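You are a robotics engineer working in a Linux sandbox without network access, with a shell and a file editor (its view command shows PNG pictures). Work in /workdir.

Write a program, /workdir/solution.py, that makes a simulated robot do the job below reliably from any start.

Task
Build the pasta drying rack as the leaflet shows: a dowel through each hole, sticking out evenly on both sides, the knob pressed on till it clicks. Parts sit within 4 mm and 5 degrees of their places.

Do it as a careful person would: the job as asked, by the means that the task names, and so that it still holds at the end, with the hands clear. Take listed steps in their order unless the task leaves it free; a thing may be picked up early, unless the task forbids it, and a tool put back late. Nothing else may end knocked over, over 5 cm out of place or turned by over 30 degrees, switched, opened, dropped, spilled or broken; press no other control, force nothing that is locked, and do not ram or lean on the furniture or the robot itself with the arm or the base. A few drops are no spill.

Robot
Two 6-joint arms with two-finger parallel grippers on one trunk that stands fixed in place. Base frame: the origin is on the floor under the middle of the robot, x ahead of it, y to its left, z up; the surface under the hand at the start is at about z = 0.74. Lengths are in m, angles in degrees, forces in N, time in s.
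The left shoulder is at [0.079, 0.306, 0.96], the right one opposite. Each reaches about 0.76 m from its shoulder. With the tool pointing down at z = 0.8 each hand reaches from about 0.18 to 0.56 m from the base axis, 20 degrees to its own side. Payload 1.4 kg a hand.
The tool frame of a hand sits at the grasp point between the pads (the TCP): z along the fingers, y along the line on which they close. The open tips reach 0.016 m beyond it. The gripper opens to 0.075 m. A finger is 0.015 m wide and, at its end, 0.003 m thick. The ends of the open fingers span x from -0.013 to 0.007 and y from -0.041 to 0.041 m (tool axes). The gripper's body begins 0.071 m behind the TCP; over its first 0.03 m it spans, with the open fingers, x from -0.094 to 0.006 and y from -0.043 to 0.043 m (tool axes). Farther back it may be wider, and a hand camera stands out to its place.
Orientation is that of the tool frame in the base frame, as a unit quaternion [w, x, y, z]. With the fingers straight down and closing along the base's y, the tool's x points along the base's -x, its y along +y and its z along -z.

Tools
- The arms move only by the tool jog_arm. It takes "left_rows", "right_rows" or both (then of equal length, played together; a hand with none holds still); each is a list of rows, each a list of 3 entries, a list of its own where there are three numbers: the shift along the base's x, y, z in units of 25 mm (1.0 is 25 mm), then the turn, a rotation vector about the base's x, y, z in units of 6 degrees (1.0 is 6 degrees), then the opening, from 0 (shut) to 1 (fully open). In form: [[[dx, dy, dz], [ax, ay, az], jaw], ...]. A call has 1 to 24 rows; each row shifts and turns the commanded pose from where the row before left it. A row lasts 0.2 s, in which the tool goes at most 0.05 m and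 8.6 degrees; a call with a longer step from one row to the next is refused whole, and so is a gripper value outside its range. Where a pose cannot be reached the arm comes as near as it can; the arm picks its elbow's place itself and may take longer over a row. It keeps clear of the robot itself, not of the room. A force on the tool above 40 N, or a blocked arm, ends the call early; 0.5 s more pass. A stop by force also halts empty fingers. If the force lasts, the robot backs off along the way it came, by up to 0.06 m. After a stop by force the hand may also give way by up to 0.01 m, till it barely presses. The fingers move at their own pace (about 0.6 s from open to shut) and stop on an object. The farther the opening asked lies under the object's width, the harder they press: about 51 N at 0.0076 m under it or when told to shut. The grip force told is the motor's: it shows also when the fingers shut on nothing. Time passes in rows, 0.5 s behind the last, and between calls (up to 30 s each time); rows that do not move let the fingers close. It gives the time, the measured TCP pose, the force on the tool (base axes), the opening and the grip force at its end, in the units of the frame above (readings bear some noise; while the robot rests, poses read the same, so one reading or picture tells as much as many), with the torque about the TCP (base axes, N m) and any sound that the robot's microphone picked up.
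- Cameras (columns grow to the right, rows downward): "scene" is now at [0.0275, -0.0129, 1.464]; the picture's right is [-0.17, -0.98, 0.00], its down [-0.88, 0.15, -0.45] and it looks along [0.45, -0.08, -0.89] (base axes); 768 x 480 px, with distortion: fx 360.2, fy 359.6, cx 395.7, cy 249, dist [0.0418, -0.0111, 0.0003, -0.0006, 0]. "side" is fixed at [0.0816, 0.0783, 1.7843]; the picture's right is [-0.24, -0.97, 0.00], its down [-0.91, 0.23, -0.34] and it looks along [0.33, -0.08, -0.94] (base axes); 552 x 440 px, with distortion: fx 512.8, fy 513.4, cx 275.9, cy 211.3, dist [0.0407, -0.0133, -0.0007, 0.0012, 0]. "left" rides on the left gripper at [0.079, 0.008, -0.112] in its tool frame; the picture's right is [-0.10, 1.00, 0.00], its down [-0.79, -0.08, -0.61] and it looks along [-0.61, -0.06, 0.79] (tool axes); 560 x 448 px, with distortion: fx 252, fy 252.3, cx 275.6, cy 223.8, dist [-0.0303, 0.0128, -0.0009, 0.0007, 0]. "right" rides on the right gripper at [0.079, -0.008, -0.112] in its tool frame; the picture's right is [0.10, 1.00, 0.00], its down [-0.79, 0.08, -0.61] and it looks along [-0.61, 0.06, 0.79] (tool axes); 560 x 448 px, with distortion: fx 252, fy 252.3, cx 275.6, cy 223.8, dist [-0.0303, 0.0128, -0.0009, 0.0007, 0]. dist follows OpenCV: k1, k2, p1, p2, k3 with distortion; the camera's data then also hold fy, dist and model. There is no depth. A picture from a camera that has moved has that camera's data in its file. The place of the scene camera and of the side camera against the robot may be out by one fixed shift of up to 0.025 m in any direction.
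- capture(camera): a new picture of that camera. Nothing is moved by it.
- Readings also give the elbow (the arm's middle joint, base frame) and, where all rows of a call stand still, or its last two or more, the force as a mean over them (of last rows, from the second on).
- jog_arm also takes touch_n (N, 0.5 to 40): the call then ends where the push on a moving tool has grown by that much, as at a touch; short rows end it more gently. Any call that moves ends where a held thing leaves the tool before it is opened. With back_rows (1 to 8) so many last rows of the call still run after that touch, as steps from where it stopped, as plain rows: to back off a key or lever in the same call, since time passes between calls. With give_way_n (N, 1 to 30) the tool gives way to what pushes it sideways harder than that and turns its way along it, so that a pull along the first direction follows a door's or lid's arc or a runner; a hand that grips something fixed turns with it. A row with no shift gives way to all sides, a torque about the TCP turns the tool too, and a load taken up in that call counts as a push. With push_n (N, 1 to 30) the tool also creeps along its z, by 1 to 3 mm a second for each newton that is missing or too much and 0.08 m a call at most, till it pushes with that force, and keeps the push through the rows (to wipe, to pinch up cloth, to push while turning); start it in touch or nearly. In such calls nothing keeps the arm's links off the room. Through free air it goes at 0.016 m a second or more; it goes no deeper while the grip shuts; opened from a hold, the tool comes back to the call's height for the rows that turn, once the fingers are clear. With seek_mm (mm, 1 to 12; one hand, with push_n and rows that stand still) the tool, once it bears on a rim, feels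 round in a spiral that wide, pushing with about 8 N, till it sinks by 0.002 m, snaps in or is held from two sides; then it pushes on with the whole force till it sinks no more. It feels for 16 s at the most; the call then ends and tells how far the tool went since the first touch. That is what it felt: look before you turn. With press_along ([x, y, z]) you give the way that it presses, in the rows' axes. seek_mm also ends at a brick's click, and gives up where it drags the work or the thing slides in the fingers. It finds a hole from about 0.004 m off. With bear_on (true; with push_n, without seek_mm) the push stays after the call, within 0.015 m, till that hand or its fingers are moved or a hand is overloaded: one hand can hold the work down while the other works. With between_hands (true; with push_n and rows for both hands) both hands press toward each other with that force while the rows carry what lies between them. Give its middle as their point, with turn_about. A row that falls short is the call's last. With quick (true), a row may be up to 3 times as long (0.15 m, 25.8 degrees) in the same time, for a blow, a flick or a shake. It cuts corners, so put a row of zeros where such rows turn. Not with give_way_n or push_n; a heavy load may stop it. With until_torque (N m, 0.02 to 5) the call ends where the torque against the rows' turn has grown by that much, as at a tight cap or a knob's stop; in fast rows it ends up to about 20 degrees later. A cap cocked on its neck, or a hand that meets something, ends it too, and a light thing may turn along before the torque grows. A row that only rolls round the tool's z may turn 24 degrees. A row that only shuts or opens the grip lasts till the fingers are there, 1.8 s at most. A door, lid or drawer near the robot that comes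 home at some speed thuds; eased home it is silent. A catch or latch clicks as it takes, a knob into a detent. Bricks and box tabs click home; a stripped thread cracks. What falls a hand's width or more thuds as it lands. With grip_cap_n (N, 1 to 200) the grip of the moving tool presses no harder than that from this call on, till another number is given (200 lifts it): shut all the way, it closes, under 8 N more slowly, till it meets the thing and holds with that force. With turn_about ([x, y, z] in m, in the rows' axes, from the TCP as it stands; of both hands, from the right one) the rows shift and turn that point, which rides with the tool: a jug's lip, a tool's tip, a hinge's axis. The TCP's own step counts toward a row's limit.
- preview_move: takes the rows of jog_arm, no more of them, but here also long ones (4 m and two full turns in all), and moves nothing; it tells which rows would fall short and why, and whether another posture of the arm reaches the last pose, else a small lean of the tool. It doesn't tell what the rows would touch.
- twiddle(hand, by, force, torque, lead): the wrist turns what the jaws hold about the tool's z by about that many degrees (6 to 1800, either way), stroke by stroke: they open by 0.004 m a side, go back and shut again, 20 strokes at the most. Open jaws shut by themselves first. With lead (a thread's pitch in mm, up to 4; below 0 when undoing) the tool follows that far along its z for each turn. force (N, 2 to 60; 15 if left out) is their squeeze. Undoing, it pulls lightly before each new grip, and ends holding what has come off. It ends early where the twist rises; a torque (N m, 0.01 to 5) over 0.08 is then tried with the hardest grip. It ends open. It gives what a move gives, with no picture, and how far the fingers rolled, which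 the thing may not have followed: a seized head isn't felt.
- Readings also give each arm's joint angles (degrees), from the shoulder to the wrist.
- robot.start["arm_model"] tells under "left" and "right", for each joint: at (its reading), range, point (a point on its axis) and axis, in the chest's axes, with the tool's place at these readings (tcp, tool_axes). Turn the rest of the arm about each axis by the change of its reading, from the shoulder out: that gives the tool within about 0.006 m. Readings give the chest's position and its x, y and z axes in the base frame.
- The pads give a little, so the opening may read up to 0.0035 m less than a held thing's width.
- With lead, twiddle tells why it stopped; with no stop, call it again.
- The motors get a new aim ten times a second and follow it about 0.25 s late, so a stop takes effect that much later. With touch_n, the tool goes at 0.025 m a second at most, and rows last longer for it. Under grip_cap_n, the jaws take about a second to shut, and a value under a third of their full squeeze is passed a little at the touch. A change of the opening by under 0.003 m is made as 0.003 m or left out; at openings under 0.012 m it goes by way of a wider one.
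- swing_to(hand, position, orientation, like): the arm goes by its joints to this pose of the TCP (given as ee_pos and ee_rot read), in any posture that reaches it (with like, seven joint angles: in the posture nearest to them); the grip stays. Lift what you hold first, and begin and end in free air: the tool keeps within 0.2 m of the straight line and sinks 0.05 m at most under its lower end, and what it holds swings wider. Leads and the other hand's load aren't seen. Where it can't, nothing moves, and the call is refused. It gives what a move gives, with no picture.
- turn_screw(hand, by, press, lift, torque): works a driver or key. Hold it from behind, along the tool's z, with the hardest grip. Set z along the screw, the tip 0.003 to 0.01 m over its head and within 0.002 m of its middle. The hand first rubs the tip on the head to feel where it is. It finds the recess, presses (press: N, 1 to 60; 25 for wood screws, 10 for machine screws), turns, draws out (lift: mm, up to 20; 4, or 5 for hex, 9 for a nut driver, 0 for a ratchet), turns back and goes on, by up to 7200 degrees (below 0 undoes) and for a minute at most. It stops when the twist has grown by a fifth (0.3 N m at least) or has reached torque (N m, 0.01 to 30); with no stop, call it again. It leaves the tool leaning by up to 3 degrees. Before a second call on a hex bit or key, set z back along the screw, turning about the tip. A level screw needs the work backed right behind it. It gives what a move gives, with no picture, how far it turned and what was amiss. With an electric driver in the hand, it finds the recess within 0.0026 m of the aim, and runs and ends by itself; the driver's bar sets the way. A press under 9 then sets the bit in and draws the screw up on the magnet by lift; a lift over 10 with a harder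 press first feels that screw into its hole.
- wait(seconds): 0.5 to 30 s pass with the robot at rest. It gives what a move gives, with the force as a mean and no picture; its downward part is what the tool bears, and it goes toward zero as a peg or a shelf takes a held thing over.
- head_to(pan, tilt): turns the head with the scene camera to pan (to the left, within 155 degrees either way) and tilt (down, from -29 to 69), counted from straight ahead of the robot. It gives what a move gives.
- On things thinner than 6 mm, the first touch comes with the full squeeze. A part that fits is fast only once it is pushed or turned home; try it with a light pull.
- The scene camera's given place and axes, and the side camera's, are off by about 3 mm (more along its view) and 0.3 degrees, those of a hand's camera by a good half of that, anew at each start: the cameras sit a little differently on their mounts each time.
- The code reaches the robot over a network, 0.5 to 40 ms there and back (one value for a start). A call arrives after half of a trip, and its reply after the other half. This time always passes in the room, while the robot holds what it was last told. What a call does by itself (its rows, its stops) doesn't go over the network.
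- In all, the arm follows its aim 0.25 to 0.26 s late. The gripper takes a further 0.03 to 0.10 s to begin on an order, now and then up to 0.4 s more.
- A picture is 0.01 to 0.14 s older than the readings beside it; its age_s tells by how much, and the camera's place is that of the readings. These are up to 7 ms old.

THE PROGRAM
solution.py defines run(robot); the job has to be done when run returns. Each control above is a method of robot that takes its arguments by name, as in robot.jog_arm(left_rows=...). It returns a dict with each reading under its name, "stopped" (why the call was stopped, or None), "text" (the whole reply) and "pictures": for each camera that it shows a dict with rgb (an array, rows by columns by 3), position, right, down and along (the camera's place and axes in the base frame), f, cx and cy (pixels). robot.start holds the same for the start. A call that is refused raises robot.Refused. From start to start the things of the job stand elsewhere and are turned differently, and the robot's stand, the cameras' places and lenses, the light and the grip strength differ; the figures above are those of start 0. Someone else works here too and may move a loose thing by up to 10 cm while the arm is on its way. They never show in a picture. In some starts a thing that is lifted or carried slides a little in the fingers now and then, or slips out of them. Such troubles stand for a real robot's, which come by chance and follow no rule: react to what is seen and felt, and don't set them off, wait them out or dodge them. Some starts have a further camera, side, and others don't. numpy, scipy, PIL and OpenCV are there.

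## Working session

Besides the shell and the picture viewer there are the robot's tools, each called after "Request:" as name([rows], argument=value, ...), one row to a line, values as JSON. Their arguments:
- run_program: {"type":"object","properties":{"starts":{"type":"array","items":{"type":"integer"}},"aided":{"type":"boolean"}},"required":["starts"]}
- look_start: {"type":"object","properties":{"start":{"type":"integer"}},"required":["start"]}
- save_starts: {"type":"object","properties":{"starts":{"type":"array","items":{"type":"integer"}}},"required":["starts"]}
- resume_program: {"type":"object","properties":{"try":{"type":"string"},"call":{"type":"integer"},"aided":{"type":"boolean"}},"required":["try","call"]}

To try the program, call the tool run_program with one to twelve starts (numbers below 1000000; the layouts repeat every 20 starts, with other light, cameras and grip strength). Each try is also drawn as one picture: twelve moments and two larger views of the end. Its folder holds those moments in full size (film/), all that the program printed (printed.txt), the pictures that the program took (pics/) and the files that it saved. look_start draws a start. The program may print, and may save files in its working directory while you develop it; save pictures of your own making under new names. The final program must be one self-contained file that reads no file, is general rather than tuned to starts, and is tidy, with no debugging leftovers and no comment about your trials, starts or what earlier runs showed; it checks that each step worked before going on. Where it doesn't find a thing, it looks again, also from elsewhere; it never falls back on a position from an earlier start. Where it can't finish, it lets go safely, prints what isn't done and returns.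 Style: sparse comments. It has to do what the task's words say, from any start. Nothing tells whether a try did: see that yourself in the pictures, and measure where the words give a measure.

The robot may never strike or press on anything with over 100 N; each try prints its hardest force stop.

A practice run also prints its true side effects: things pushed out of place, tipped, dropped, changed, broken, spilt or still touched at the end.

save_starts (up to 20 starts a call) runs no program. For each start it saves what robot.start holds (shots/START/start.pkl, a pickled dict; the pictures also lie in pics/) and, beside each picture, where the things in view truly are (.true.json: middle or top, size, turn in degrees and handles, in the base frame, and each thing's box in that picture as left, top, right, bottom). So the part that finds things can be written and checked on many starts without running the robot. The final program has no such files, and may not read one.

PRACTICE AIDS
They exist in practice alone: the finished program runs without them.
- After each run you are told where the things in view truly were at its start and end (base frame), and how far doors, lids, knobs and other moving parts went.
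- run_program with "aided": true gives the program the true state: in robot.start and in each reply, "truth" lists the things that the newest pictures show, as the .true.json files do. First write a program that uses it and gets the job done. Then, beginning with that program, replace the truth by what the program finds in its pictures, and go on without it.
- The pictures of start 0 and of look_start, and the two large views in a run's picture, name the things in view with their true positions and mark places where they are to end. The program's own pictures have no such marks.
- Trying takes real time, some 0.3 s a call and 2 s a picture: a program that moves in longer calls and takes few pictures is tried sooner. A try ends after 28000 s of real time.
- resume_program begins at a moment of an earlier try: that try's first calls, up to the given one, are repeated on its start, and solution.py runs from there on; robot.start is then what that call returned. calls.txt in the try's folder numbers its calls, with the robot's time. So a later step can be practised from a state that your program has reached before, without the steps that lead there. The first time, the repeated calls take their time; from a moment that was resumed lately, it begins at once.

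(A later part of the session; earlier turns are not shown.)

```bash
cd /workdir && cat src/b_vision.py
```

```text
# ---------------------------------------------------------------- parts and their edges

TABLE = 0.74
FOOT_HALF, FOOT_HEIGHT, MORTISE_HALF = (0.085, 0.065), 0.03, (0.0145, 0.0095)
POST_HALF, TENON, TENON_HALF, POST_TOP, PIN = 0.014, 0.022, 0.009, 0.272, 0.010
HOLES, HOLE_RADIUS = 0.084 + 0.024 * np.arange(8), 0.0054
DOWEL_HALF, DOWEL_RADIUS, KNOB_RADIUS = 0.14, 0.005, 0.016
KNOB_PROFILE = np.array([[8.9, 13.2, 14.9, 15.7, 14.6, 10.2, 4], [-16, -7, -3, 2, 8, 14, 17]]) / 1000  # radii, heights
WOOD, PALE, RED, DARK, LIGHT = range(5)


def edge_rows(P, T, N1, N2, colour, depth, weight):
    """One row per sample: point, tangent, the normals of both faces, colour, breadth of the faces, weight."""
    n = len(P)
    return np.hstack([np.broadcast_to(v, (n, 3)) for v in (P, T, N1, N2)] + [np.tile([colour, depth, weight], (n, 1))])


def line(a, b, N1, N2, colour, depth, step, weight=1.0):
    a, b = np.asarray(a, float), np.asarray(b, float)
    n = max(3, int(norm(b - a) / step))
    s = np.linspace(0.002, norm(b - a) - 0.002, n)[:, None]
    return edge_rows(a + unit(b - a) * s, unit(b - a), N1, N2, colour, depth, weight)


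def ring(centre, normal, radius, colour, depth, inward=False, n=16):
    u = unit(np.cross(normal, X if abs(normal[0]) < 0.8 else Y))
    a = np.arange(n)[:, None] * 2 * np.pi / n
    out = np.cos(a) * u + np.sin(a) * np.cross(normal, u)
    return edge_rows(centre + radius * out, np.cross(normal, out), normal, -out if inward else out, colour, depth, 1.0)


def box_edges(lo, hi, step):
    rows, size = [], hi - lo
    for k in range(3):
        i, j = (k + 1) % 3, (k + 2) % 3
        for si in (-1, 1):
            for sj in (-1, 1):
                a = np.where(si * np.eye(3)[i] + sj * np.eye(3)[j] > 0, hi, lo)
                rows.append(line(a, a + size[k] * np.eye(3)[k], si * np.eye(3)[i], sj * np.eye(3)[j],
                                 WOOD, min(size[i], size[j]), step if size[k] > 0.05 else 0.004))
    return np.vstack(rows)


class Shape:
    """Fixed edges, boxes (lo, hi), rods (a, b, radius) and knobs (centre, radius); long parts have a spine."""

    def __init__(self, rims=(), cuts=(), boxes=(), rods=(), balls=(), spine=None):
        self.rims, self.cuts, self.boxes, self.rods, self.balls, self.spine = rims, cuts, boxes, rods, balls, spine
        self.swell = 1.0 if rods else 0.5 if balls else 0.2
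        self.solids = ([(lo, hi, 0.0) for lo, hi in boxes] + list(rods) + [(c, c, r) for c, r in balls])
        beads = []
        for lo, hi, r in self.solids:
            r, inset = r or 0.7 * min(hi - lo), 0 if r else min(hi - lo) / 2
            grid = [np.linspace(a + inset, b - inset, int((b - a - 2 * inset) / 0.024 + 1.9)) for a, b in zip(lo, hi)]
            beads += [[*p, r] for p in np.stack(np.meshgrid(*grid), -1).reshape(-1, 3)]
        self.beads = np.array(beads)

    def edges(self, eye, focal):
        """The samples that face the eye; columns 6 to 8 then point away from the material."""
        out = []
        for rows, cut in [(r, False) for r in self.rims] + [(r, True) for r in self.cuts]:
            v = eye - rows[:, :3]
            c1, c2 = (unit(v) * rows[:, 6:9]).sum(1), (unit(v) * rows[:, 9:12]).sum(1)
            rows, scale = rows.copy(), rows[:, 13] * focal / norm(v, axis=1)
            if cut:
                seen = c1 * scale > 2.0
                rows[:, 6:9] = rows[:, 9:12]
            else:
                front, back = np.maximum(c1, c2) * scale, np.minimum(c1, c2) * scale
                seen = (front > 2.0) & ((back < 0.3) | (back > 3.0) & (rows[:, 12] == WOOD))
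                rows[:, 14] *= np.where(back > 3.0, 0.6, np.where(np.minimum(abs(c1), abs(c2)) * scale < 3.5, 0.5, 1))
                rows[:, 6:9] += rows[:, 9:12]
            out.append(rows[seen])
        for a, b, radius in self.rods:
            side = unit(np.cross(b - a, eye - a))
            off = np.cross(unit(b - a), np.cross(eye - a, unit(b - a)))
            k = min(radius / norm(off), 0.9)
            for s in (-1, 1):
                n = s * side * np.sqrt(1 - k * k) + k * unit(off)
                out.append(line(a + radius * n, b + radius * n, n, n, PALE, 2 * radius, 0.005))
        for centre, radius in self.balls:
            k = radius / norm(eye - centre)
            rows = ring(centre, unit(eye - centre), radius, RED, radius, n=56)
            n = rows[:, 9:12] * np.sqrt(1 - k * k) + k * rows[:, 6:9]
            r, z = KNOB_PROFILE[:, np.argmax(np.c_[norm(n[:, :2], axis=1), n[:, 2]] @ KNOB_PROFILE, 1)]
            rows[:, :3], rows[:, 6:9] = np.c_[unit(n[:, :2]) * r[:, None], z], n
            out.append(rows[(z > -radius) & (n[:, 2] < 0.85)])  # the top shines white
        return np.vstack(out)

    def hides(self, eye, P, margin):
        d, hidden = P - eye, np.zeros(len(P), bool)
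        for lo, hi in self.boxes:
            t = (np.array([lo - margin, hi + margin])[:, None] - eye) / np.where(abs(d) < 1e-9, 1e-9, d)
            enter, leave = t.min(0).max(1), t.max(0).min(1)
            hidden |= (enter < leave) & (enter < 1) & (leave > 0)
        for a, b, radius in list(self.rods) + [(c, c + 1e-6 * X, r) for c, r in self.balls]:
            e, w = b - a, eye - a
            dd, de = (d * d).sum(1), d @ e
            s = np.clip((dd * (w @ e) - de * (d @ w)) / (dd * (e @ e) - de * de + 1e-18), 0, 1)
            t = np.clip((s * de - d @ w) / dd, 0, 1)
            hidden |= norm(w + t[:, None] * d - s[:, None] * e, axis=1) < radius + margin
        return hidden


def hole_axis(k):
    return Y if k % 2 == 0 else X


def make_shapes():
    lo, hi = np.array([-FOOT_HALF[0], -FOOT_HALF[1], 0]), np.array([*FOOT_HALF, FOOT_HEIGHT])
    rim = box_edges(lo, hi, 0.008)
    rim[rim[:, 2] < 0.001, 14] = 0.4
    a, b, top = MORTISE_HALF[0] * X, MORTISE_HALF[1] * Y, FOOT_HEIGHT * Z
    cuts = [line(top + s * u - v, top + s * u + v, Z, -s * unit(u), WOOD, 0.018, 0.0025)
            for u, v in ((a, b), (b, a)) for s in (-1, 1)]
    foot = Shape([rim], [np.vstack(cuts)], [(lo, hi)])
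    body = np.array([-POST_HALF, -POST_HALF, TENON]), np.array([POST_HALF, POST_HALF, POST_TOP])
    tenon = np.array([-TENON_HALF, -POST_HALF, 0]), np.array([TENON_HALF, POST_HALF, TENON])
    rim, low = box_edges(*body, 0.005), box_edges(*tenon, 0.004)
    rim = rim[(rim[:, 2] > TENON + 0.001) | (abs(rim[:, 0]) > POST_HALF - 0.001)]
    cuts = [ring(z * Z + s * POST_HALF * hole_axis(k), s * hole_axis(k), HOLE_RADIUS, WOOD, 0.009, True)
            for k, z in enumerate(HOLES) for s in (-1, 1)]
    post = Shape([rim, low[low[:, 2] < TENON - 0.001]], [np.vstack(cuts)], [body, tenon],
                 spine=(Z, 0, POST_TOP, POST_HALF, WOOD))
    ends = [ring(s * DOWEL_HALF * X, s * X, DOWEL_RADIUS - 0.0003, PALE, 0.03) for s in (-1, 1)]
    dowel = Shape(ends, rods=[(-DOWEL_HALF * X, DOWEL_HALF * X, DOWEL_RADIUS)],
                  spine=(X, -DOWEL_HALF, DOWEL_HALF, DOWEL_RADIUS, PALE))
    base = ring(-KNOB_RADIUS * Z, -Z, KNOB_PROFILE[0, 0], RED, 0.02, n=28)
    return foot, post, dowel, Shape([base], balls=[(0.0015 * Z, KNOB_RADIUS - 0.0005)])


FOOT, POST, DOWEL, KNOB = make_shapes()


# ---------------------------------------------------------------- fitting poses to pictures

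def spread(mm, degrees, R=None):
    """Covariance of a nudge from its deviations along the columns of R."""
    C = np.diag(np.r_[np.ones(3) * mm / 1000, np.ones(3) * rad(degrees)] ** 2 + 1e-12)
    B = np.kron(np.eye(2), np.eye(3) if R is None else R)
    return B @ C @ B.T


def ramp(v, lo, hi):
    return np.clip((v - lo) / (hi - lo), 0, 1)


def camera_pose(pic):
    return frame(pic['right'], pic['down'], pic['along'], pic['position'])


def sight(eye, P, beads):
    """By how much the lines from the eye to the points miss the spheres."""
    eye = eye[..., None, :]
    d, c = P - eye, beads[..., :3] - eye
    along, length = d @ flip(c), (d * d).sum(-1)[..., None]
    t = np.clip(along / length, 0, 1)
    miss = np.sqrt(np.maximum((c * c).sum(-1)[..., None, :] - 2 * t * along + t * t * length, 0))
    return (miss - beads[..., None, :, 3]).min(-1)


class Body:
    """A pose in its parent's frame."""

    def __init__(self, T, parent=None, shape=None):
        self.T, self.parent, self.shape, self.basis = T, parent, shape, np.eye(6)

    @property
    def world(self):
        return self.T if self.parent is None else self.parent.world @ self.T

    @property
    def place(self):
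        return self.world[:3, 3]

    def rides_on(self, other):
        return self.parent is not None and (self.parent is other or self.parent.rides_on(other))

    def step(self, d):
        self.T = nudge(self.T, d)


class Flange(Body):
    """The end of an arm; what is unknown about it are the offsets of the joints' readings."""

    def __init__(self, chain):
        super().__init__(np.eye(4))
        self.chain, self.q, self.offsets = chain, chain.q0, np.zeros(6)

    def step(self, d):
        self.offsets = self.offsets + d
        self.T, self.basis = self.chain.forward(self.q + self.offsets)[0], self.chain.jacobian(self.q + self.offsets)


class View:
    """A picture, its colour classes and the body that stands for its camera."""

    def __init__(self, pic, eye, beads, gain=1.0):
        self.eye, self.beads = eye, beads
        self.f, self.c = np.array([pic['f'], pic.get('fy', pic['f'])]), np.array([pic['cx'], pic['cy']])
        self.dist = np.array(pic.get('dist', np.zeros(5)), float)
        self.rgb = cv2.GaussianBlur((np.asarray(pic['rgb'])[..., :3] * gain).astype(np.float32), (0, 0), 0.7)
        self.size = np.array(self.rgb.shape[1::-1])
        log = np.log(self.rgb + 4)
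        a, b = log[..., 0] - log[..., 1], log[..., 1] - log[..., 2]
        warm, top = a - 0.45 * b, self.rgb.max(2)
        red = ramp(a - 1.2 * b, 0.22, 0.38)
        wood = ramp(warm, 0.07, 0.14) * (1 - ramp(a - 1.2 * b, 0.3, 0.45))
        pale = ramp(b, 0.12, 0.2) * (1 - ramp(warm, 0.07, 0.14)) * ramp(top, 45, 70) * ramp(a, -0.04, -0.01)
        dark = (1 - ramp(top, 95, 120)) * (1 - ramp(a + b, 0.22, 0.32))
        light = ramp(top, 90, 120) * (1 - ramp(abs(a - 0.02) + abs(b - 0.07), 0.11, 0.19))
        self.log, self.kinds = log, np.dstack([wood, pale, red, dark, light]).astype(np.float32)

    def project(self, P):
        C = apply(inv(self.eye.world), P)
        z = np.maximum(C[..., 2], 1e-3)
        x, y = C[..., 0] / z, C[..., 1] / z
        k1, k2, p1, p2, k3 = self.dist
        r2 = np.minimum(x * x + y * y, 2.5)
        s = 1 + r2 * (k1 + r2 * (k2 + r2 * k3))
        return np.stack([x * s + 2 * p1 * x * y + p2 * (r2 + 2 * x * x),
                         y * s + p1 * (r2 + 2 * y * y) + 2 * p2 * x * y], -1) * self.f + self.c

    def sees(self, P, margin=-0.004):
        return sight(self.eye.place, P, self.beads) > margin

    def blocked(self, P, other, behind=False):
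        """Whether the other body hides the points, or, if asked, stands behind them in the picture."""
        eye, back = self.eye.place, inv(other.world)
        margin = 0.0008 + 1.2 * norm(other.place - eye) / self.f[0]
        return other.shape.hides(apply(back, eye), apply(back, P + 3 * behind * (P - eye)), margin)

    def within(self, uv, border=0):
        return ((uv >= border) & (uv <= self.size - 1 - border)).all(-1)

    @staticmethod
    def sample(image, uv, mode=cv2.INTER_LINEAR):
        return cv2.remap(image, uv.astype(np.float32), None, mode, borderMode=cv2.BORDER_REPLICATE)


class Outline:
    """The edge samples of one body that a view should show."""

    def __init__(self, view, body, others, border=4):
        self.view, self.body = view, body
        eye, T = view.eye.world[:3, 3], body.world
        rows = body.shape.edges(apply(inv(T), eye), view.f[0])
        P = apply(T, rows[:, :3])
        keep = view.within(view.project(P), border) & ((P - eye) @ view.eye.world[:3, 2] > 0.03) & (P[:, 2] > TABLE - 0.02)
        rows, P = rows[keep], P[keep]
        keep = view.sees(P) & ~body.shape.hides(apply(inv(T), eye), rows[:, :3], -0.0012)
        for other in others:
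            if other is not body:
                keep &= ~view.blocked(P, other, other.shape is body.shape)
        rows, P = rows[keep], P[keep]
        self.points, self.colour, self.weight = rows[:, :3], rows[:, 12].astype(int), rows[:, 14]
        self.uv = view.project(P)
        along = unit(view.project(P + 1e-4 * rows[:, 3:6] @ T[:3, :3].T) - self.uv)
        out = view.project(P + 1e-4 * rows[:, 6:9] @ T[:3, :3].T) - self.uv
        n = along[:, ::-1] * [1, -1]
        self.normal = n * np.where((n * out).sum(1) < 0, -1, 1)[:, None]
        self.depth = rows[:, 13] * view.f[0] / norm(P - eye, axis=1)

    def derive(self):
        """Pixels of the samples, and their derivatives by a nudge of the body."""
        T = self.body.world
        P = apply(T, self.points)
        uv = self.view.project(P)
        D = np.stack([self.view.project(P + 1e-5 * e) - uv for e in (X, Y, Z)], -1) / 1e-5
        return uv, np.concatenate([D, np.cross((P - T[:3, 3])[:, None], D)], 2)

    def measure(self, reach):
        """Seek each sample's edge along its normal, as far as its reach."""
        view, rows, self.reach = self.view, np.arange(len(self.uv)), reach
        s = np.arange(-np.ceil(reach.max()) - 3, np.ceil(reach.max()) + 3.01, 0.5)
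        at = self.uv[:, None] + self.normal[:, None] * s[:, None]
        rgb, kinds = view.sample(view.rgb, at, cv2.INTER_CUBIC), view.sample(view.kinds, at)
        light = 255 * (np.maximum(rgb, 0) / 255) ** 1.5
        slope = norm(light[:, 5:-3] - light[:, 3:-5], axis=2)
        step = norm(np.log(np.maximum(rgb[:, 6:-2], 0) + 12) - np.log(np.maximum(rgb[:, 2:-6], 0) + 12), axis=2)
        own = kinds[rows, :, self.colour]
        own[:, 3:] = np.maximum(own[:, 3:], own[:, :-3] * (self.colour == RED)[:, None])  # the knob's dark rim blurs to grey
        inside = np.maximum(own[:, :-8], own[:, 1:-7])
        plain = 1 - 0.5 * (self.colour == PALE)[:, None] * own[:, 8:] * (step < 0.45)
        s = s[4:-4]
        peak = np.zeros(slope.shape, bool)
        peak[:, 1:-1] = (slope[:, 1:-1] >= slope[:, :-2]) & (slope[:, 1:-1] > slope[:, 2:])
        peak &= abs(s) <= reach[:, None] + 0.5
        k = np.argmax(peak * np.sqrt(np.minimum(step, 0.6)) * inside * plain * np.exp(-0.5 * (s / reach[:, None]) ** 2), 1)
        k = np.clip(k, 1, len(s) - 2)
        a, b, c = (slope[rows, k + d] for d in (-1, 0, 1))
        offset = s[k] + 0.25 * np.clip((a - c) / (a - 2 * b + c - 1e-9), -2, 2)
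        self.seen = self.uv + self.normal * offset[:, None]
        self.good = peak[rows, k] & (inside[rows, k] > 0.4) & (step[rows, k] > 0.07)
        self.trust = self.weight * self.good * ramp(step[rows, k], 0.03, 0.2) * plain[rows, k]
        self.polarity = np.clip((rgb[rows, k + 8] - rgb[rows, k]).mean(1) / 100, -1, 1)
        self.covered = kinds[:, len(s) // 2, DARK] > 0.5
        self.covered &= ~self.good

    def equations(self):
        """Normal equations for a nudge of the body. Blur and shading shift and widen an outline as a whole."""
        uv, J = self.derive()
        A = np.c_[np.einsum('ij,ijk->ik', self.normal, J), self.polarity, self.normal, np.ones(len(uv))]
        miss = ((self.seen - uv) * self.normal).sum(1)
        w = (self.trust / 0.45) ** 2 / (1 + (miss / (0.3 * self.reach)) ** 2) ** 1.5
        H, g = A.T @ (A * w[:, None]), A.T @ (w * miss)
        K = inv(H[6:, 6:] + np.diag(np.array([0.2, 0.12, 0.12, self.body.shape.swell]) ** -2))
        self.hit = self.good & (abs(miss - A[:, 6:] @ K @ g[6:]) < 0.9)
        return H[:6, :6] - H[:6, 6:] @ K @ H[6:, :6], g[:6] - H[:6, 6:] @ K @ g[6:]


class Belief:
    """One Gaussian over the errors of all bodies, arms and cameras: an iterated Kalman filter on picture edges."""

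    def __init__(self):
        self.slots, self.C = {}, np.zeros((0, 0))

    def forget(self, body, cov):
        if body not in self.slots:
            self.slots[body] = slice(len(self.C), len(self.C) + 6)
            self.C = np.pad(self.C, (0, 6))
        self.fade(body, 0.0, cov)
        return body

    def fade(self, body, keep, cov):
        s = self.slots[body]
        self.C[s] *= keep
        self.C[:, s] *= keep
        self.C[s, s] += cov

    def loosen(self, body, cov):
        self.fade(body, 1.0, cov)

    def jacobian(self, body, at):
        J = np.zeros((6, len(self.C)))
        while body is not None:
            if body in self.slots:
                B = np.kron(np.eye(2), body.parent.world[:3, :3] if body.parent else np.eye(3))
                B[:3, 3:] = -skew(at - body.place) @ B[3:, 3:]
                J[:, self.slots[body]] = B @ body.basis
            body = body.parent
        return J

    def between(self, body, other):
        return self.jacobian(body, body.place) - self.jacobian(other, body.place)

    def doubt(self, body, other, at):
        J = (self.jacobian(body, at) - self.jacobian(other, at))[:3]
        return np.sqrt(np.linalg.eigvalsh(J @ self.C @ J.T)[-1])

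    def tie(self, body, eye):
        """The body's place was read off this camera's picture, so it shares the camera's error."""
        J, ray, F = self.jacobian(eye, body.place), body.place - eye.place, np.eye(len(self.C))
        F[self.slots[body]][:2] += J[:2] - np.outer(ray[:2] / ray[2], J[2])
        self.C = F @ self.C @ F.T

    def attach(self, body, parent):
        T, P = body.world, parent.world if parent else np.eye(4)
        F = np.eye(len(self.C))
        F[self.slots[body]] = np.kron(np.eye(2), P[:3, :3].T) @ self.between(body, parent)
        self.C, body.parent, body.T = F @ self.C @ F.T, parent, inv(P) @ T

    def pin(self, rod, other, at, play):
        """Take in that the rod's axis runs through this point of the other body."""
        across = rod.world[:3, 1:3].T
        J = across @ (self.jacobian(rod, at) - self.jacobian(other, at))[:3]
        K = self.C @ J.T @ inv(J @ self.C @ J.T + play ** 2 * np.eye(2))
        self.step(K @ across @ (at - rod.place))
        self.C = self.C - K @ J @ self.C

    def step(self, d):
        for body, s in self.slots.items():
            body.step(d[s])

    def save(self):
        return self.C.copy(), [(b, dict(vars(b))) for b in self.slots]

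    def restore(self, saved):
        self.C = saved[0].copy()
        for body, values in saved[1]:
            vars(body).update(values)

    @contextmanager
    def supposing(self):
        saved = self.save()
        try:
            yield
        finally:
            self.restore(saved)

    def root(self):
        size, V = np.linalg.eigh(self.C)
        return V * np.sqrt(np.maximum(size, 0))

    def search(self, view, bodies, others, L, rounds=6, count=700):
        """Coarse alignment: draw errors from the prior and give the draw that fits the picture best."""
        rng = np.random.default_rng(0)
        outlines = [o for o in (Outline(view, b, others, -15) for b in bodies) if len(o.uv)]
        if not outlines:
            return np.zeros(len(L))
        pick = rng.permutation(sum(len(o.uv) for o in outlines))[:260]
        J = np.concatenate([o.derive()[1] @ (self.between(o.body, view.eye) @ L) for o in outlines])[pick]
        uv, normal, colour, depth, weight = (np.concatenate([getattr(o, k) for o in outlines])[pick]
                                             for k in ('uv', 'normal', 'colour', 'depth', 'weight'))
        _, size, V = np.linalg.svd(np.einsum('ij,ijk->ik', normal, J) / np.sqrt(len(uv)), full_matrices=False)
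        V, size = V[size > 0.15], size[size > 0.15]
        if not len(size) or size[0] < 1.0:
            return np.zeros(len(L))
        J = (J @ V.T).astype(np.float32)
        seeds, width = np.zeros((1, len(size))), np.full(len(size), 1.3)
        for tolerance in np.geomspace(np.clip(size[0] * 0.7, 2.0, 8.0), 1.5, rounds):
            z = np.vstack([seeds, seeds[rng.integers(len(seeds), size=count)] + rng.normal(size=(count, len(size))) * width])
            at = uv + (z.astype(np.float32) @ J.reshape(-1, len(size)).T).reshape(len(z), -1, 2)
            inner = at - normal * np.minimum(tolerance, depth / 2)[:, None]
            outer = at + normal * np.minimum(tolerance, np.maximum(depth / 2, 2.5))[:, None]
            kinds = view.sample(view.kinds, inner)
            contrast = norm(view.sample(view.log, inner) - view.sample(view.log, outer), axis=2)
            match = np.take_along_axis(kinds, colour[None, :, None], 2)[..., 0] * ramp(contrast, 0.05, 0.4)
            match *= 1 - 0.4 * (colour == PALE) * view.sample(view.kinds, outer)[..., PALE]
            match = np.where(view.within(at), np.maximum(match, 0.35 * kinds[..., DARK]), 0.35)
            score = match @ weight / weight.sum() - 0.004 * (z * z).sum(1)
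            seeds = z[np.argsort(-score)[:12]]
            width = np.minimum(width, np.maximum(0.8 * tolerance / size, 0.05))
        return V.T @ seeds[0]

    def fit(self, views, bodies, others, reaches=(4, 3, 2, 1.5, 1.5)):
        """Take in what the views show of the bodies, which the others may hide; gives samples on edges and in sight."""
        L, others = self.root(), list(bodies) + [b for b in others if b not in bodies]
        n, z, free = len(L), np.zeros(len(L)), np.eye(len(L))
        for view in views:
            d = free @ self.search(view, bodies, others, L @ free)
            self.step(L @ d)
            z += d
            H = np.linalg.inv(free @ free.T)
            for o in (Outline(view, b, others) for b in bodies):
                A = np.einsum('ij,ijk->ik', o.normal, o.derive()[1]) @ self.between(o.body, view.eye) @ L
                H += A.T @ A / (0.1 * len(A) + 1)
            free = np.linalg.cholesky(np.linalg.inv(H))
        doubt = free @ free.T
        for reach in reaches:
            outlines = [o for o in (Outline(v, b, others) for v in views for b in bodies) if len(o.uv) > 3]
            for o in outlines:
                A = np.einsum('ij,ijk->ik', o.normal, o.derive()[1]) @ self.between(o.body, o.view.eye) @ L
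                o.measure(np.clip(3 * np.sqrt(((A @ doubt) * A).sum(1)), reach, 10))
            for _ in range(2):
                H, g = np.eye(n), -z
                for o in outlines:
                    info, pull = o.equations()
                    B = self.between(o.body, o.view.eye) @ L
                    H, g = H + B.T @ info @ B, g + B.T @ pull
                d = np.linalg.solve(H, g)
                self.step(L @ d)
                z += d
            doubt = inv(H)
        self.C = L @ doubt @ L.T
        return {b: sum((o.weight @ np.c_[o.hit, ~o.covered] for o in outlines if o.body is b), np.zeros(2)) for b in bodies}


def overshoot(views, body, others):
    """How far a long body has slid along itself, which its long edges don't tell, by where its outline ends."""
    axis, start, end, radius, colour = body.shape.spine
    s, shifts = np.arange(start - 0.08, end + 0.08, 0.001), np.arange(-60, 61)[:, None] / 1000
    P, axis, gain = apply(body.world, np.outer(s, axis)), body.world[:3, :3] @ axis, -60 * abs(shifts[:, 0])
    for view in views:
        ray = P - view.eye.place
        side = unit(np.cross(ray, axis))
        half = radius * (1 if colour == PALE else abs(side @ body.world[:3, :2]).sum(1)[:, None])
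        across = half * np.array([-1, -0.55, 0, 0.55, 1]) + norm(ray, axis=1)[:, None] / view.f[0] * [-2, 0, 0, 0, 2]
        uv = view.project(P[:, None] + side[:, None] * across[..., None])
        kinds, log = view.sample(view.kinds, uv), view.sample(view.log, uv)
        inner, outer = kinds[:, 1:4, colour], kinds[:, ::4, colour]
        rims = ramp(norm(log[:, ::4] - log[:, 1:4:2], axis=2), 0.08, 0.25) * (1 - 0.7 * outer)
        evidence = (inner.min(1) * np.sqrt(abs(rims.prod(1))) + inner.max(1) - 1) * (1 - kinds[:, 1:4, DARK].max(1))
        weight = np.minimum(norm(np.gradient(uv[:, 2], axis=0), axis=1), 1.2)
        weight *= view.within(uv, 2).all(1) & (ray @ view.eye.world[:3, 2] > 0.03) & view.sees(P, 0.003)
        for other in others:
            if other is not body:
                weight *= ~view.blocked(P, other, other.shape is body.shape or colour == WOOD and other.shape is FOOT)
        cap = 0.7 * radius * abs(ray @ axis) / norm(np.cross(ray, axis), axis=1)
        change = 1.0 * ((s > start + shifts - cap) & (s < end + shifts + cap))
        change -= change[len(shifts) // 2]
        gain += change @ (evidence * weight) - 0.25 * abs(change) @ weight
    return shifts[gain.argmax(), 0] if gain.max() > 2 else 0.0


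def creep(view, dowel, others):
    """A dowel's slide of a few millimetres, by where its own shading stops; blur cancels out between its two ends."""
    s, across, gain = np.arange(-52, 29)[:, None] / 2000, np.linspace(-0.7, 0.7, 5), 0
    for end in (-1, 1):
        tip, axis = apply(dowel.world, end * DOWEL_HALF * X), end * dowel.world[:3, 0]
        side = np.cross(tip - view.eye.place, axis)
        slant = (tip - view.eye.place) @ axis / norm(side)
        along = s + DOWEL_RADIUS * slant * np.sqrt(1 - across ** 2)
        P = (tip + np.multiply.outer(along, axis) + np.outer(DOWEL_RADIUS * across, unit(side))).reshape(-1, 3)
        uv, free = view.project(P), view.sees(P, 0) & ((P - view.eye.place) @ view.eye.world[:3, 2] > 0.03)
        for other in others:
            if other is not dowel:
                free &= ~view.blocked(P, other, other.shape is DOWEL)
        uv, free = uv.reshape(-1, 5, 2), (free & view.within(uv, 2)).reshape(-1, 5)
        log, pale = view.sample(view.log, uv), (view.sample(view.kinds, uv)[..., PALE] * free)[:24].mean(0)
        weight = (free * ramp(pale, 0.6, 0.9))[24:]
        if weight.mean() < 0.4 or not -0.1 < slant < 1.5:
            return 0.0
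        alike = 1 - 2 * ramp(norm(log[24:] - np.median(log[:24], 0), axis=2), 0.15, 0.45)
        total = np.cumsum((alike * weight).mean(1)) * norm(uv[-1, 2] - uv[-2, 2])
        gain = gain + total[::end] - total[28]
    found = s[24 + gain.argmax(), 0]
    return found if gain.max() > 0.8 and abs(found) > 0.002 else 0.0
```

```bash
cd /workdir && cat src/d_arm.py && sed -n 290,335p src/f_job.py
```

```text
# ---------------------------------------------------------------- arms

OPENING = 0.075
PARKED = rad([-50, -10, 115, 60, 90, 0])
LEVERS = np.array([0.45, 0.45, 0.4, 0.25, 0.2, 0.15])
STIFFNESS = np.array([330, 330, 450, 13, 13, 13])
FINGER = np.array([[-0.003, 0.002, 0.006, 0.009], [-0.006, 0.002, -0.008, 0.012], [-0.014, 0.004, -0.026, 0.017],
                   [-0.012, 0.010, -0.048, 0.018], [-0.04, 0.008, -0.05, 0.018], [-0.012, 0.014, -0.068, 0.02],
                   [-0.046, 0.014, -0.068, 0.02], [-0.078, 0.012, -0.068, 0.02]])
FINGERTIPS = [0, 1, len(FINGER), len(FINGER) + 1]
PALM = np.array([[x, y, -0.082, 0.022] for x in (-0.015, -0.073) for y in (-0.033, 0, 0.033)]
                + [[-0.044, 0, z, 0.034] for z in (-0.11, -0.145, -0.185)])
STALK = np.array([[x, 0, -0.125, 0.011] for x in (0.0, 0.02, 0.04, 0.06)] + [[0.085, 0, -0.12, 0.022]])
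LINKS = [(4, 4, 0, 0.055), (3, 3, 0, 0.045), (2, 2, 0, 0.065), (1, 2, 0.7, 0.05),
         (2, 3, 0.25, 0.048), (2, 3, 0.5, 0.048), (2, 3, 0.75, 0.048)]
SHOULDER = [(0, 0, 0, 0.052), (1, 1, 0, 0.05), (1, 2, 0.17, 0.045), (1, 2, 0.35, 0.045)]
UPPER_ARM = [(1, 2, s, 0.055) for s in np.arange(0, 1, 0.125)]


class Trouble(Exception):
    pass


class Slipped(Trouble):
    pass


def travel(a, b):
    return norm((a - b) * LEVERS, axis=-1)


def hand_beads(width):
    finger = FINGER + [0, width / 2, 0, 0]
    return np.vstack([finger, finger * [1, -1, 1, 1], PALM])


def carried(T, beads):
    P = apply(T, beads[:, :3])
    return np.concatenate([P, np.broadcast_to(beads[:, 3:], P.shape[:-1] + (1,))], -1)


def strung(P, links):
    """Spheres between the joints' points."""
    return np.stack([np.insert(P[..., a, :] * (1 - s) + P[..., b, :] * s, 3, r, -1) for a, b, s, r in links], -2)


def headroom(beads):
    """Height above whatever may lie on the table."""
    return (beads[..., 2] - beads[..., 3]).min(-1) - TABLE - 0.03


class Obstacles:
    """The solids of some bodies, and spheres."""

    def __init__(self, bodies, beads=()):
        solids = [(b.world, *s) for b in bodies for s in b.shape.solids]
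        back = inv([T @ shift((lo + hi) / 2) for T, lo, hi, _ in solids]).astype(np.float32)
        self.R, self.p = back[:, :3, :3].transpose(2, 1, 0).reshape(3, -1), back[:, :3, 3].T
        self.half = np.array([(hi - lo) / 2 for _, lo, hi, _ in solids], np.float32).T
        self.radius, self.beads = np.array([s[3] for s in solids], np.float32), np.array(beads, np.float32)

    def distance(self, beads):
        P = beads[..., :3].reshape(-1, 3).astype(np.float32)
        d = abs((P @ self.R).reshape(len(P), *self.p.shape) + self.p) - self.half
        out = np.maximum(d, 0)
        d = (np.sqrt((out * out).sum(1)) + np.minimum(d.max(1), 0) - self.radius).min(1)
        if len(self.beads):
            c = self.beads[:, :3]
            apart = np.sqrt(np.maximum((P * P).sum(1)[:, None] - 2 * P @ c.T + (c * c).sum(1), 0))
            d = np.minimum(d, (apart - self.beads[:, 3]).min(1) - 0.012)
        return (d.reshape(beads.shape[:-1]) - beads[..., 3]).min(-1)


class Arm:
    def __init__(self, rig, side, reply):
        self.rig, self.side, belief = rig, side, rig.belief
        self.chain = Chain(reply['arm_model'][side], reply['chest position'])
        self.flange = belief.forget(Flange(self.chain), np.diag(rad([0.9, 0.9, 0.9, 2.0, 2.0, 2.0]) ** 2))
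        self.hand = belief.forget(Body(np.eye(4), self.flange), spread(0.9, 0.2))
        self.told = None
        self.read(reply)
        self.mount = inv(self.told) @ camera_pose(reply['pictures'][side])
        self.eye = belief.forget(Body(self.mount.copy(), self.hand), spread(1.5, 0.2))
        self.aim, self.jaw, self.balks = self.told, self.width, []

    def read(self, reply):
        w, *v = reply[self.side + '_ee_rot']
        self.width = reply[self.side + '_width']
        self.update(pose(Rotation.from_quat([*v, w]).as_matrix(), reply[self.side + '_ee_pos']))

    def update(self, told):
        """Play and sag are learnt from pictures, but hold only near where they were seen."""
        if self.told is not None:
            d = gap(told, self.told)
            way = norm(d[:3]) + 0.2 * norm(d[3:])
            keep = np.exp(-way / 0.12) * (1 - 0.05 * ramp(way, 0.0005, 0.002))
            self.hand.T = nudge(np.eye(4), keep * gap(self.hand.T, np.eye(4)))
            self.rig.belief.fade(self.hand, keep, (1 - keep ** 2) * spread(0.9, 0.2))
        self.told = told
        self.flange.q = self.chain.inverse(told)
        self.flange.step(0.0)

    @property
    def T(self):
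        return self.hand.world

    @property
    def q(self):
        return self.flange.q

    @property
    def other(self):
        return self.rig.arms[self is self.rig.arms[0]]

    @property
    def load(self):
        return next((b for b in self.rig.parts if b.parent is self.hand), None)

    def joints(self, T):
        """The joint readings at which the hand truly has this pose."""
        return self.chain.inverse(T @ inv(self.hand.T)) - self.flange.offsets

    def error(self, T):
        return gap(self.chain.forward(self.joints(T))[0], self.told)

    def beads(self, q, width=None, loaded=True):
        """Spheres that fill the arm and what it holds."""
        T, P, _ = self.chain.forward(q + self.flange.offsets)
        own = [hand_beads(self.width if width is None else width), STALK]
        own += [carried(inv(self.T) @ b.world, b.shape.beads) for b in self.rig.things if loaded and b.rides_on(self.hand)]
        return np.concatenate([carried(T @ self.hand.T, np.vstack(own)), strung(P, LINKS)], -2)

    def bulk(self):
        """Spheres round the whole arm as it stands, without its load."""
        P = self.chain.forward(self.q + self.flange.offsets)[1]
        return np.vstack([self.beads(self.q, loaded=False), strung(P, UPPER_ARM)])

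    def tuck(self, q, width):
        """The room between the hand and the robot's own body, which the robot reckons from the readings."""
        T, P, _ = self.chain.forward(q)
        hand, shoulder = carried(T, np.vstack([hand_beads(width), STALK[-1:]])), strung(P, SHOULDER)[..., None, :]
        apart = norm(hand[..., None, :, :3] - shoulder[..., :3], axis=-1) - hand[..., None, :, 3] - shoulder[..., 3]
        return np.minimum(apart.min((-1, -2)), self.rig.trunk.distance(hand) - 0.005)

    def obstacles(self, skip=(), beads=()):
        return Obstacles([b for b in self.rig.standing + self.rig.fixtures if b not in skip and not b.rides_on(self.hand)], beads)

    def comfort(self, T, obstacles, width, loaded=False):
        """Degrees or millimetres to spare at the worst pose of each sequence; the fingertips may go close."""
        Q = self.joints(T)
        spare = self.chain.margin(Q).min(-1) - 4
        for q in self.balks:
            spare = np.minimum(spare, 1 + 250 * travel(Q, q).min(-1))
        good = spare > 0
        if good.any():
            beads = self.beads(Q[good], width, loaded)
            beads[..., FINGERTIPS, 3] -= 0.008
            room = np.minimum(obstacles.distance(beads), 2 * self.tuck(Q[good], width))
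            spare[good] = np.minimum(spare[good], 1000 * room.min(-1))
        return 30 * np.tanh(spare / 30)

    def rows(self, aims):
        steps = gap(np.array(aims), np.array([self.aim, *aims[:-1]]))
        jaw = min(self.jaw / OPENING, 1.0)
        return {self.side + '_rows': [[(d[:3] / 0.025).tolist(), (deg(d[3:]) / 6).tolist(), jaw] for d in steps]}

    def reaches(self, aims):
        with suppress(self.rig.robot.Refused):
            return 'fall short' not in self.rig.robot.preview_move(**self.rows(aims[::-(len(aims) // 24 + 1)][::-1]))['text']

    def play(self, aims, rest=2):
        """Send the arm through these commanded poses, one row each."""
        aims = list(aims) + [[self.aim, *aims][-1]] * rest
        for k in range(0, len(aims), 24):
            reply = self.rig.call('jog_arm', **self.rows(aims[k:k + 24]))
            stopped = reply['stopped'] or 'out of reach' in reply['text'] and 'out of reach'
            self.aim = self.told if stopped else aims[k:k + 24][-1]
            self.rig.feel()
            if stopped:
                self.balks.append(self.q)
                raise Trouble(f'the {self.side} arm was stopped: {stopped}')

    def shift(self, d, pace=0.02, rest=2):
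        d = np.r_[d, np.zeros(6 - len(d))]
        n = int(max(norm(d[:3]) / pace, norm(d[3:]) / min(6 * pace, rad(7)))) + 1
        self.play([nudge(self.aim, d * k / n) for k in range(1, n + 1)], rest)

    def line(self, T, pace=0.012):
        self.shift(self.error(T), pace)

    def settle(self, T, within=0.0012):
        self.line(T)
        for _ in range(3):
            d = self.error(T)
            if norm(d[:3]) > 0.009:
                raise Trouble(f'something is in the way of the {self.side} hand')
            if norm(d[:3]) > within or norm(d[3:]) > 6 * within:
                self.shift(d, rest=1)

    def twist(self, move):
        """Shift the held dowel while rolling it to and fro, which eases it through a tight hole."""
        def rolled(part, degrees):
            return shift(np.multiply.outer(part, move)) @ self.load.world @ spin(X, degrees) @ inv(self.load.T)

        angles, cycles = np.outer([-1, 1], [7, 12, 17, 22]), int(norm(move) / 0.012) + 1
        obstacles = self.obstacles(beads=self.other.bulk())
        free = self.comfort(rolled([0, 1], angles.reshape(-1, 1)), obstacles, self.width).reshape(2, -1) > 0
        left, right = np.maximum((abs(angles) * free.cumprod(1)).max(1), 4)
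        t = np.linspace(0, 1, 20 * cycles + 1)[1:]
        wave = np.interp(np.sin(2 * np.pi * cycles * t), [-1, 0, 1], [-left, 0, right])
        self.play(nudge(self.aim, self.error(rolled(t, wave))))

    def grip(self, width):
        self.jaw = width
        try:
            self.play([])
        except Slipped:
            raise
        except Trouble:
            self.play([])

    def bear(self, force, steady):
        """Add to the force on what the hand holds, by bending the soft joints, and keep it over the steady pose."""
        q = self.chain.inverse(self.aim) + force @ self.chain.jacobian(self.q)[:3] / STIFFNESS
        drift = gap(steady, self.told) * [1, 1, 0, 1, 1, 1]
        self.shift(gap(self.chain.forward(q)[0], self.aim) + 0.6 * drift, 0.004, 1)

    def route(self, goal, clearance):
        """Joint-space waypoints to the goal that keep clear of everything, or None."""
        obstacles, ends = self.obstacles(beads=self.other.bulk()), np.array([self.q, goal])

        def room(Q):
            width = max(self.width, self.jaw)
            beads = self.beads(Q, width)
            return np.stack([obstacles.distance(beads), headroom(beads), self.tuck(Q, width) + 0.005], -1)

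        def clear(Q):
            need = np.minimum(clearance, (at_ends - 0.002 + 0.12 * travel(Q[:, None], ends)[..., None]).min(1))
            return (room(Q) >= need).all(1)

        def free(a, b):
            return clear(np.linspace(a, b, int(travel(a, b) / 0.012) + 2)).all()

        at_ends = room(ends)
        if at_ends[1, 0] < min(at_ends[0, 0], -0.01) or self.chain.margin(goal) < 1:
            return None
        if free(*ends):
            return [goal]
        rng, first, last = self.rig.rng, [], []
        for scatter in (0.25, 0.5):
            T = self.chain.forward(ends)[0][rng.integers(2, size=300)]
            away = rng.normal(size=(300, 3)) * 0.15 * scatter + 0.05 * Z - T[:, :3, 2] * rng.uniform(0, 0.12, (300, 1))
            vias = ends[0] + rng.uniform(size=(500, 1)) * (goal - ends[0]) + rng.normal(size=(500, 6)) * scatter
            vias = np.vstack([self.chain.inverse(shift(away) @ T), vias + rad([0, -15, -5, 0, 0, 0])])
            vias = vias[self.chain.margin(vias) > 4]
            vias = vias[clear(vias)]
            vias = vias[np.argsort(travel(vias[:, None], ends).sum(1))]
            for via in np.vstack([vias[:80], vias[80::4]]):
                a, b = free(ends[0], via), free(via, goal)
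                if a and b:
                    return [via, goal]
                pairs = [(via, q) for q in last if a] + [(p, via) for p in first if b]
                for p, q in sorted(pairs, key=lambda pair: travel(*pair))[:6]:
                    if free(p, q):
                        return [p, q, goal]
                first, last = first + [via] * int(a), last + [via] * int(b)
        return None

    def trace(self, path):
        aims, start = [], self.chain.inverse(self.aim)
        for end in path:
            n, excess = 0, 2
            while excess > 1:
                n = max(n + 1, int(n * excess))
                leg = self.chain.forward(np.linspace(start, end, n + 1))[0]
                steps = gap(leg[1:], leg[:-1])
                excess = max(norm(steps[:, :3], axis=1).max() / 0.035, norm(steps[:, 3:], axis=1).max() / rad(8))
            aims, start = aims + list(leg[1:]) + [leg[-1]], end
        return aims

    def go(self, goal):
        """Move through free air to a pose or to joint angles."""
        goal = self.joints(goal) if goal.ndim == 2 else goal
        for clearance in (0.022, 0.04, 0.011):
            path = self.route(goal, clearance)
            if path and self.reaches(aims := self.trace(path)):
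                return self.play(aims)
        self.balks.append(goal)
        raise Trouble(f'there is no free way for the {self.side} arm')

    def park(self):
        if self.load is None and travel(self.q, PARKED) > 0.03:
            self.go(PARKED)

    def back_off(self):
        """Get clear of what is near, by the straight move that leaves most room."""
        ways = unit(np.array([Z, X + 0.6 * Z, -self.T[:3, 2], Z - self.T[:3, 2]]))
        moves = ways[:, None] * np.array([0.04, 0.02])[:, None]
        T = shift(moves.reshape(-1, 1, 3) * [[0.5], [1]]) @ self.T
        obstacles = self.obstacles(beads=self.other.bulk())
        ease = self.comfort(T.reshape(-1, 1, 4, 4), obstacles, self.width, True).reshape(-1, 2).sum(1)
        self.shift(moves.reshape(-1, 3)[np.argmax(ease + 3 * np.repeat(ways[:, 2], 2))])

    def viewpoints(self, points, near, far, sweep=(), count=9000):
        """Free postures in which this hand's camera sees all the points, and the camera's places in them."""
        rng, points = self.rig.rng, np.atleast_2d(points)
        toward = unit(rng.normal(size=(count, 3)) * [1, 1, 0.7] + 0.5 * unit(points[0] - self.chain.base) - 0.7 * Z)
        side = unit(np.cross(Z, toward))
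        R = np.stack([np.cross(side, toward), side, toward], -1) @ turn(Z, rng.normal(size=count) * 70)
        R = R @ turn(Y, rng.uniform(6, 50, count)) @ turn(X, rng.uniform(-25, 25, count))
        eyes = points.mean(0) - toward * rng.uniform(near, far, (count, 1))
        T = pose(R, eyes - R @ self.eye.T[:3, 3])
        Q, C = self.joints(T), apply(inv(T @ self.eye.T), points)
        keep = (self.chain.margin(Q) > 8) & (abs(C[..., :2]) < C[..., 2:] * [0.95, 0.78]).all((1, 2))
        Q, T, eyes, other = Q[keep], T[keep], eyes[keep], self.other.bulk()
        keep = (sight(self.eye.T[:3, 3], apply(inv(T), points), hand_beads(OPENING)) > 0.003).all(1)
        keep &= (sight(eyes, points, other) > 0).all(1)
        Q, eyes = Q[keep], eyes[keep]
        beads = self.beads(Q, OPENING)
        keep = (self.obstacles(beads=np.vstack([other, *sweep])).distance(beads) > 0.025) & (headroom(beads) > 0.01)
        keep &= self.tuck(Q, OPENING) > 0.01
        if keep.sum() < 25 and count < 30000:
            return self.viewpoints(points, near, 1.1 * far, sweep, 4 * count)
        return Q[keep], eyes[keep]

    def visit(self, Q, score):
        """Go to the best of these postures that can be got to."""
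        self.jaw = OPENING
        for k in np.argsort(-score)[:6]:
            try:
                self.go(Q[k])
                return k
            except Slipped:
                raise
            except Trouble:
                continue
        raise Trouble(f'the {self.side} camera has no place to look from')
                self.confirm(cameras, bodies)
                if norm(mouth_as_seen() - start) > 0.0025:
                    return False
                if norm(np.cross(miss(0.0025), way)) < 0.0008 and norm(miss(0.0025)) < 0.002:
                    break
            return True

        def stroke():
            poses = goal(np.linspace(-how.depth, STANDOFF, 5)) @ inv(body.T)
            return np.concatenate([poses, poses[:1] @ shift(-0.04 * Z)])

        def line_up():
            """Set the body straight before the mouth; False if it turned in the fingers meanwhile."""
            self.unsettle(body)
            self.jostle()
            self.observe([self.picture(arm), self.picture()], bodies, [body])
            self.unsettle(body, 0.7)
            for _ in self.watch(arm, apply(goal(0), how.tip) + np.array([way * a + Z * b for a, b in sights]), way, stroke()):
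                self.confirm(cameras, bodies, [body])
                for _ in range(2):
                    if arm.comfort(stroke()[None], arm.obstacles(), how.opening)[0] < -4:
                        raise Trouble(f'the {how.name} sits askew in the {arm.side} hand')
                    if norm(gap(goal(0), body.world)[3:]) > rad(0.7) or norm(miss(0.01)) > 0.004:
                        held = body.T
                        arm.line(goal(0.01) @ inv(held))
                        self.slacken(body, 0.2, 0.15)
                        self.confirm(cameras, bodies, [body])
                        if norm(gap(body.T, held)[3:]) > rad(3):
                            return False
            return True

        def stir_in():
            t, side = np.arange(1, 21)[:, None], unit(np.cross(way, X + Z))
            stir = np.cos(1.25 * t) * side + np.sin(1.25 * t) * np.cross(way, side)
            arm.play(shift(0.00045 * t * way + 0.0005 * np.minimum(np.minimum(t, 20 - t), 3) * stir) @ arm.aim, 0)
            arm.shift(min(0.011, how.depth / 2) * way, 0.002)
            self.jostle()
            self.slacken(body, 0.2, 0.2)
            self.confirm(cameras, bodies)
            return -miss(0) @ way > min(0.008, how.depth / 2)

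        arm.other.park()
        arm.go(goal(STANDOFF) @ inv(body.T))
        self.mind_foot(arm, body)
        for _ in range(3):
            way, start, entered = goal(0)[:3, :3] @ how.way, arm.T, False
```

```bash
cd /workdir && grep -n "def knob_misfit" -A45 dev/src_064/b_vision.py; grep -n "def knob_lie" -A62 dev/src_064/f_job.py
```

```text
518:def knob_misfit(view, knob, axes, others):
519-    """How badly the knob's outline agrees with its top pointing along each of the axes."""
520-    a, ray = np.arange(72) * np.pi / 36, unit(knob.place - view.eye.place)
521-    u = unit(np.cross(ray, X + Y))
522-    out = np.outer(np.cos(a), u) + np.outer(np.sin(a), np.cross(ray, u))
523-    P = knob.place + np.multiply.outer(np.arange(22, 48) / 2000, out)
524-    free = view.sees(P[16], 0) & view.within(view.project(P[16]))
525-    for other in others:
526-        if other is not knob:
527-            free &= ~view.blocked(P[16], other)
528-    up = axes @ out.T
529-    support = (np.stack([np.sqrt(1 - up ** 2), up], -1) @ KNOB_PROFILE).max(-1)
530-    radius = (support[:, None] / np.maximum(np.cos(a - a[:, None]), 0.01)).min(-1)
531-    miss = (view.sample(view.kinds, view.project(P))[..., RED].sum(0) / 2000 - radius)[:, free]
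532-    A = np.c_[out, np.ones(len(a))][free]
533-    return np.minimum(abs(miss - miss @ A @ np.linalg.pinv(A)), 0.001).sum(1)
364:    def knob_lie(self):
365-        """Look from above whether the knob stands, or which way it has toppled."""
366-        knob, misfit, last = self.knob, 0, -Z
367-        arm, Q, eyes = max(((arm, *arm.viewpoints(knob.place, 0.14, 0.24)) for arm in self.arms),
368-                           key=lambda option: unit(option[2] - knob.place)[:, 2].max(initial=0))
369-        sides = unit(eyes - knob.place)
370-        arm.other.park()
371-        for _ in range(3):
372-            last = sides[arm.visit(Q, 2 * sides[:, 2] + np.minimum(norm(sides - last, axis=1), 0.5))]
373-            self.confirm([arm], [knob])
374-            misfit = misfit + knob_misfit(self.picture(arm), knob, KNOB_LIES[:, :3, 2], self.things)
375-        return np.argmin(misfit * np.where(KNOB_LIES[:, 2, 2] > 0.9, 0.85, 1))
376-
377-    def right_knob(self):
378-        """Stand a toppled knob up; where the wrist can't, it is first laid down pointing another way."""
379-        knob, turns = self.knob, HANDLING[KNOB].turns
380-
381-        def ease(via):
382-            with self.belief.supposing():
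383-                there = self.plan([knob], None, via @ turns).comfort
384-                knob.T = via
385-                return min(there, self.plan([knob], None, place @ turns).comfort)
386-
387-        for _ in range(6):
388-            if knob not in self.upset or knob not in self.things:
389-                return
390-            self.empty_hands()
391-            lie, knob.T = self.knob_lie(), shift(knob.place)
392-            if lie == 0:
393-                return self.upset.discard(knob)
394-            place = self.knob_place(self.foot.T)
395-            place, knob.T = knob.T if place is None else place, knob.T @ KNOB_LIES[lie]
396-            direct = self.plan([knob], None, place @ turns).comfort > 3
397-            self.move(knob, place if direct else max(place @ KNOB_LIES[1::2], key=ease))
398-        raise Trouble('the knob lies on its side')
399-
400-    def draw_post_near(self):
401-        """From far out the post can't be taken at an angle that lets the wrist stand it upright."""
402-        self.empty_hands()
403-        grasp = self.post.world @ HANDLING[POST].grasps.reshape(4, 4, -1, 4, 4)[:, 1, 2]
404-        grasp = grasp[grasp[:, 2, 2].argmin()]
405-        places = self.post.T @ shift(-np.outer([0.06, 0.045, 0.03], Z))
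406-        places = places[self.footing(self.post, places) > 0]
407-        if len(places) and max(arm.chain.margin(arm.joints(grasp)) for arm in self.arms) < 0:
408-            self.move(self.post, places[0])
409-
410-    def place_foot(self):
411-        self.empty_hands()
412-        self.require(self.parts)
413-        self.right_knob()
414-        spot, self.first = self.choose_spot()
415-        if spot is self.foot.T:
416-            return
417-        if Obstacles([Body(spot, None, FOOT)]).distance(carried(self.knob.T, KNOB.beads)) < 0.012:
418-            place = self.knob_place(spot)
419-            if place is None:
420-                raise Trouble('there is no room for the knob')
421-            self.move(self.knob, place)
422-        self.move(self.foot, spot)
423-        if norm(self.foot.place - spot[:3, 3]) > 0.01 or abs(self.foot.T[:3, 0] @ spot[:3, 1]) > 0.1:
424-            raise Trouble('the foot came to stand off its spot')
425-
426-    def clear_knob(self):
```

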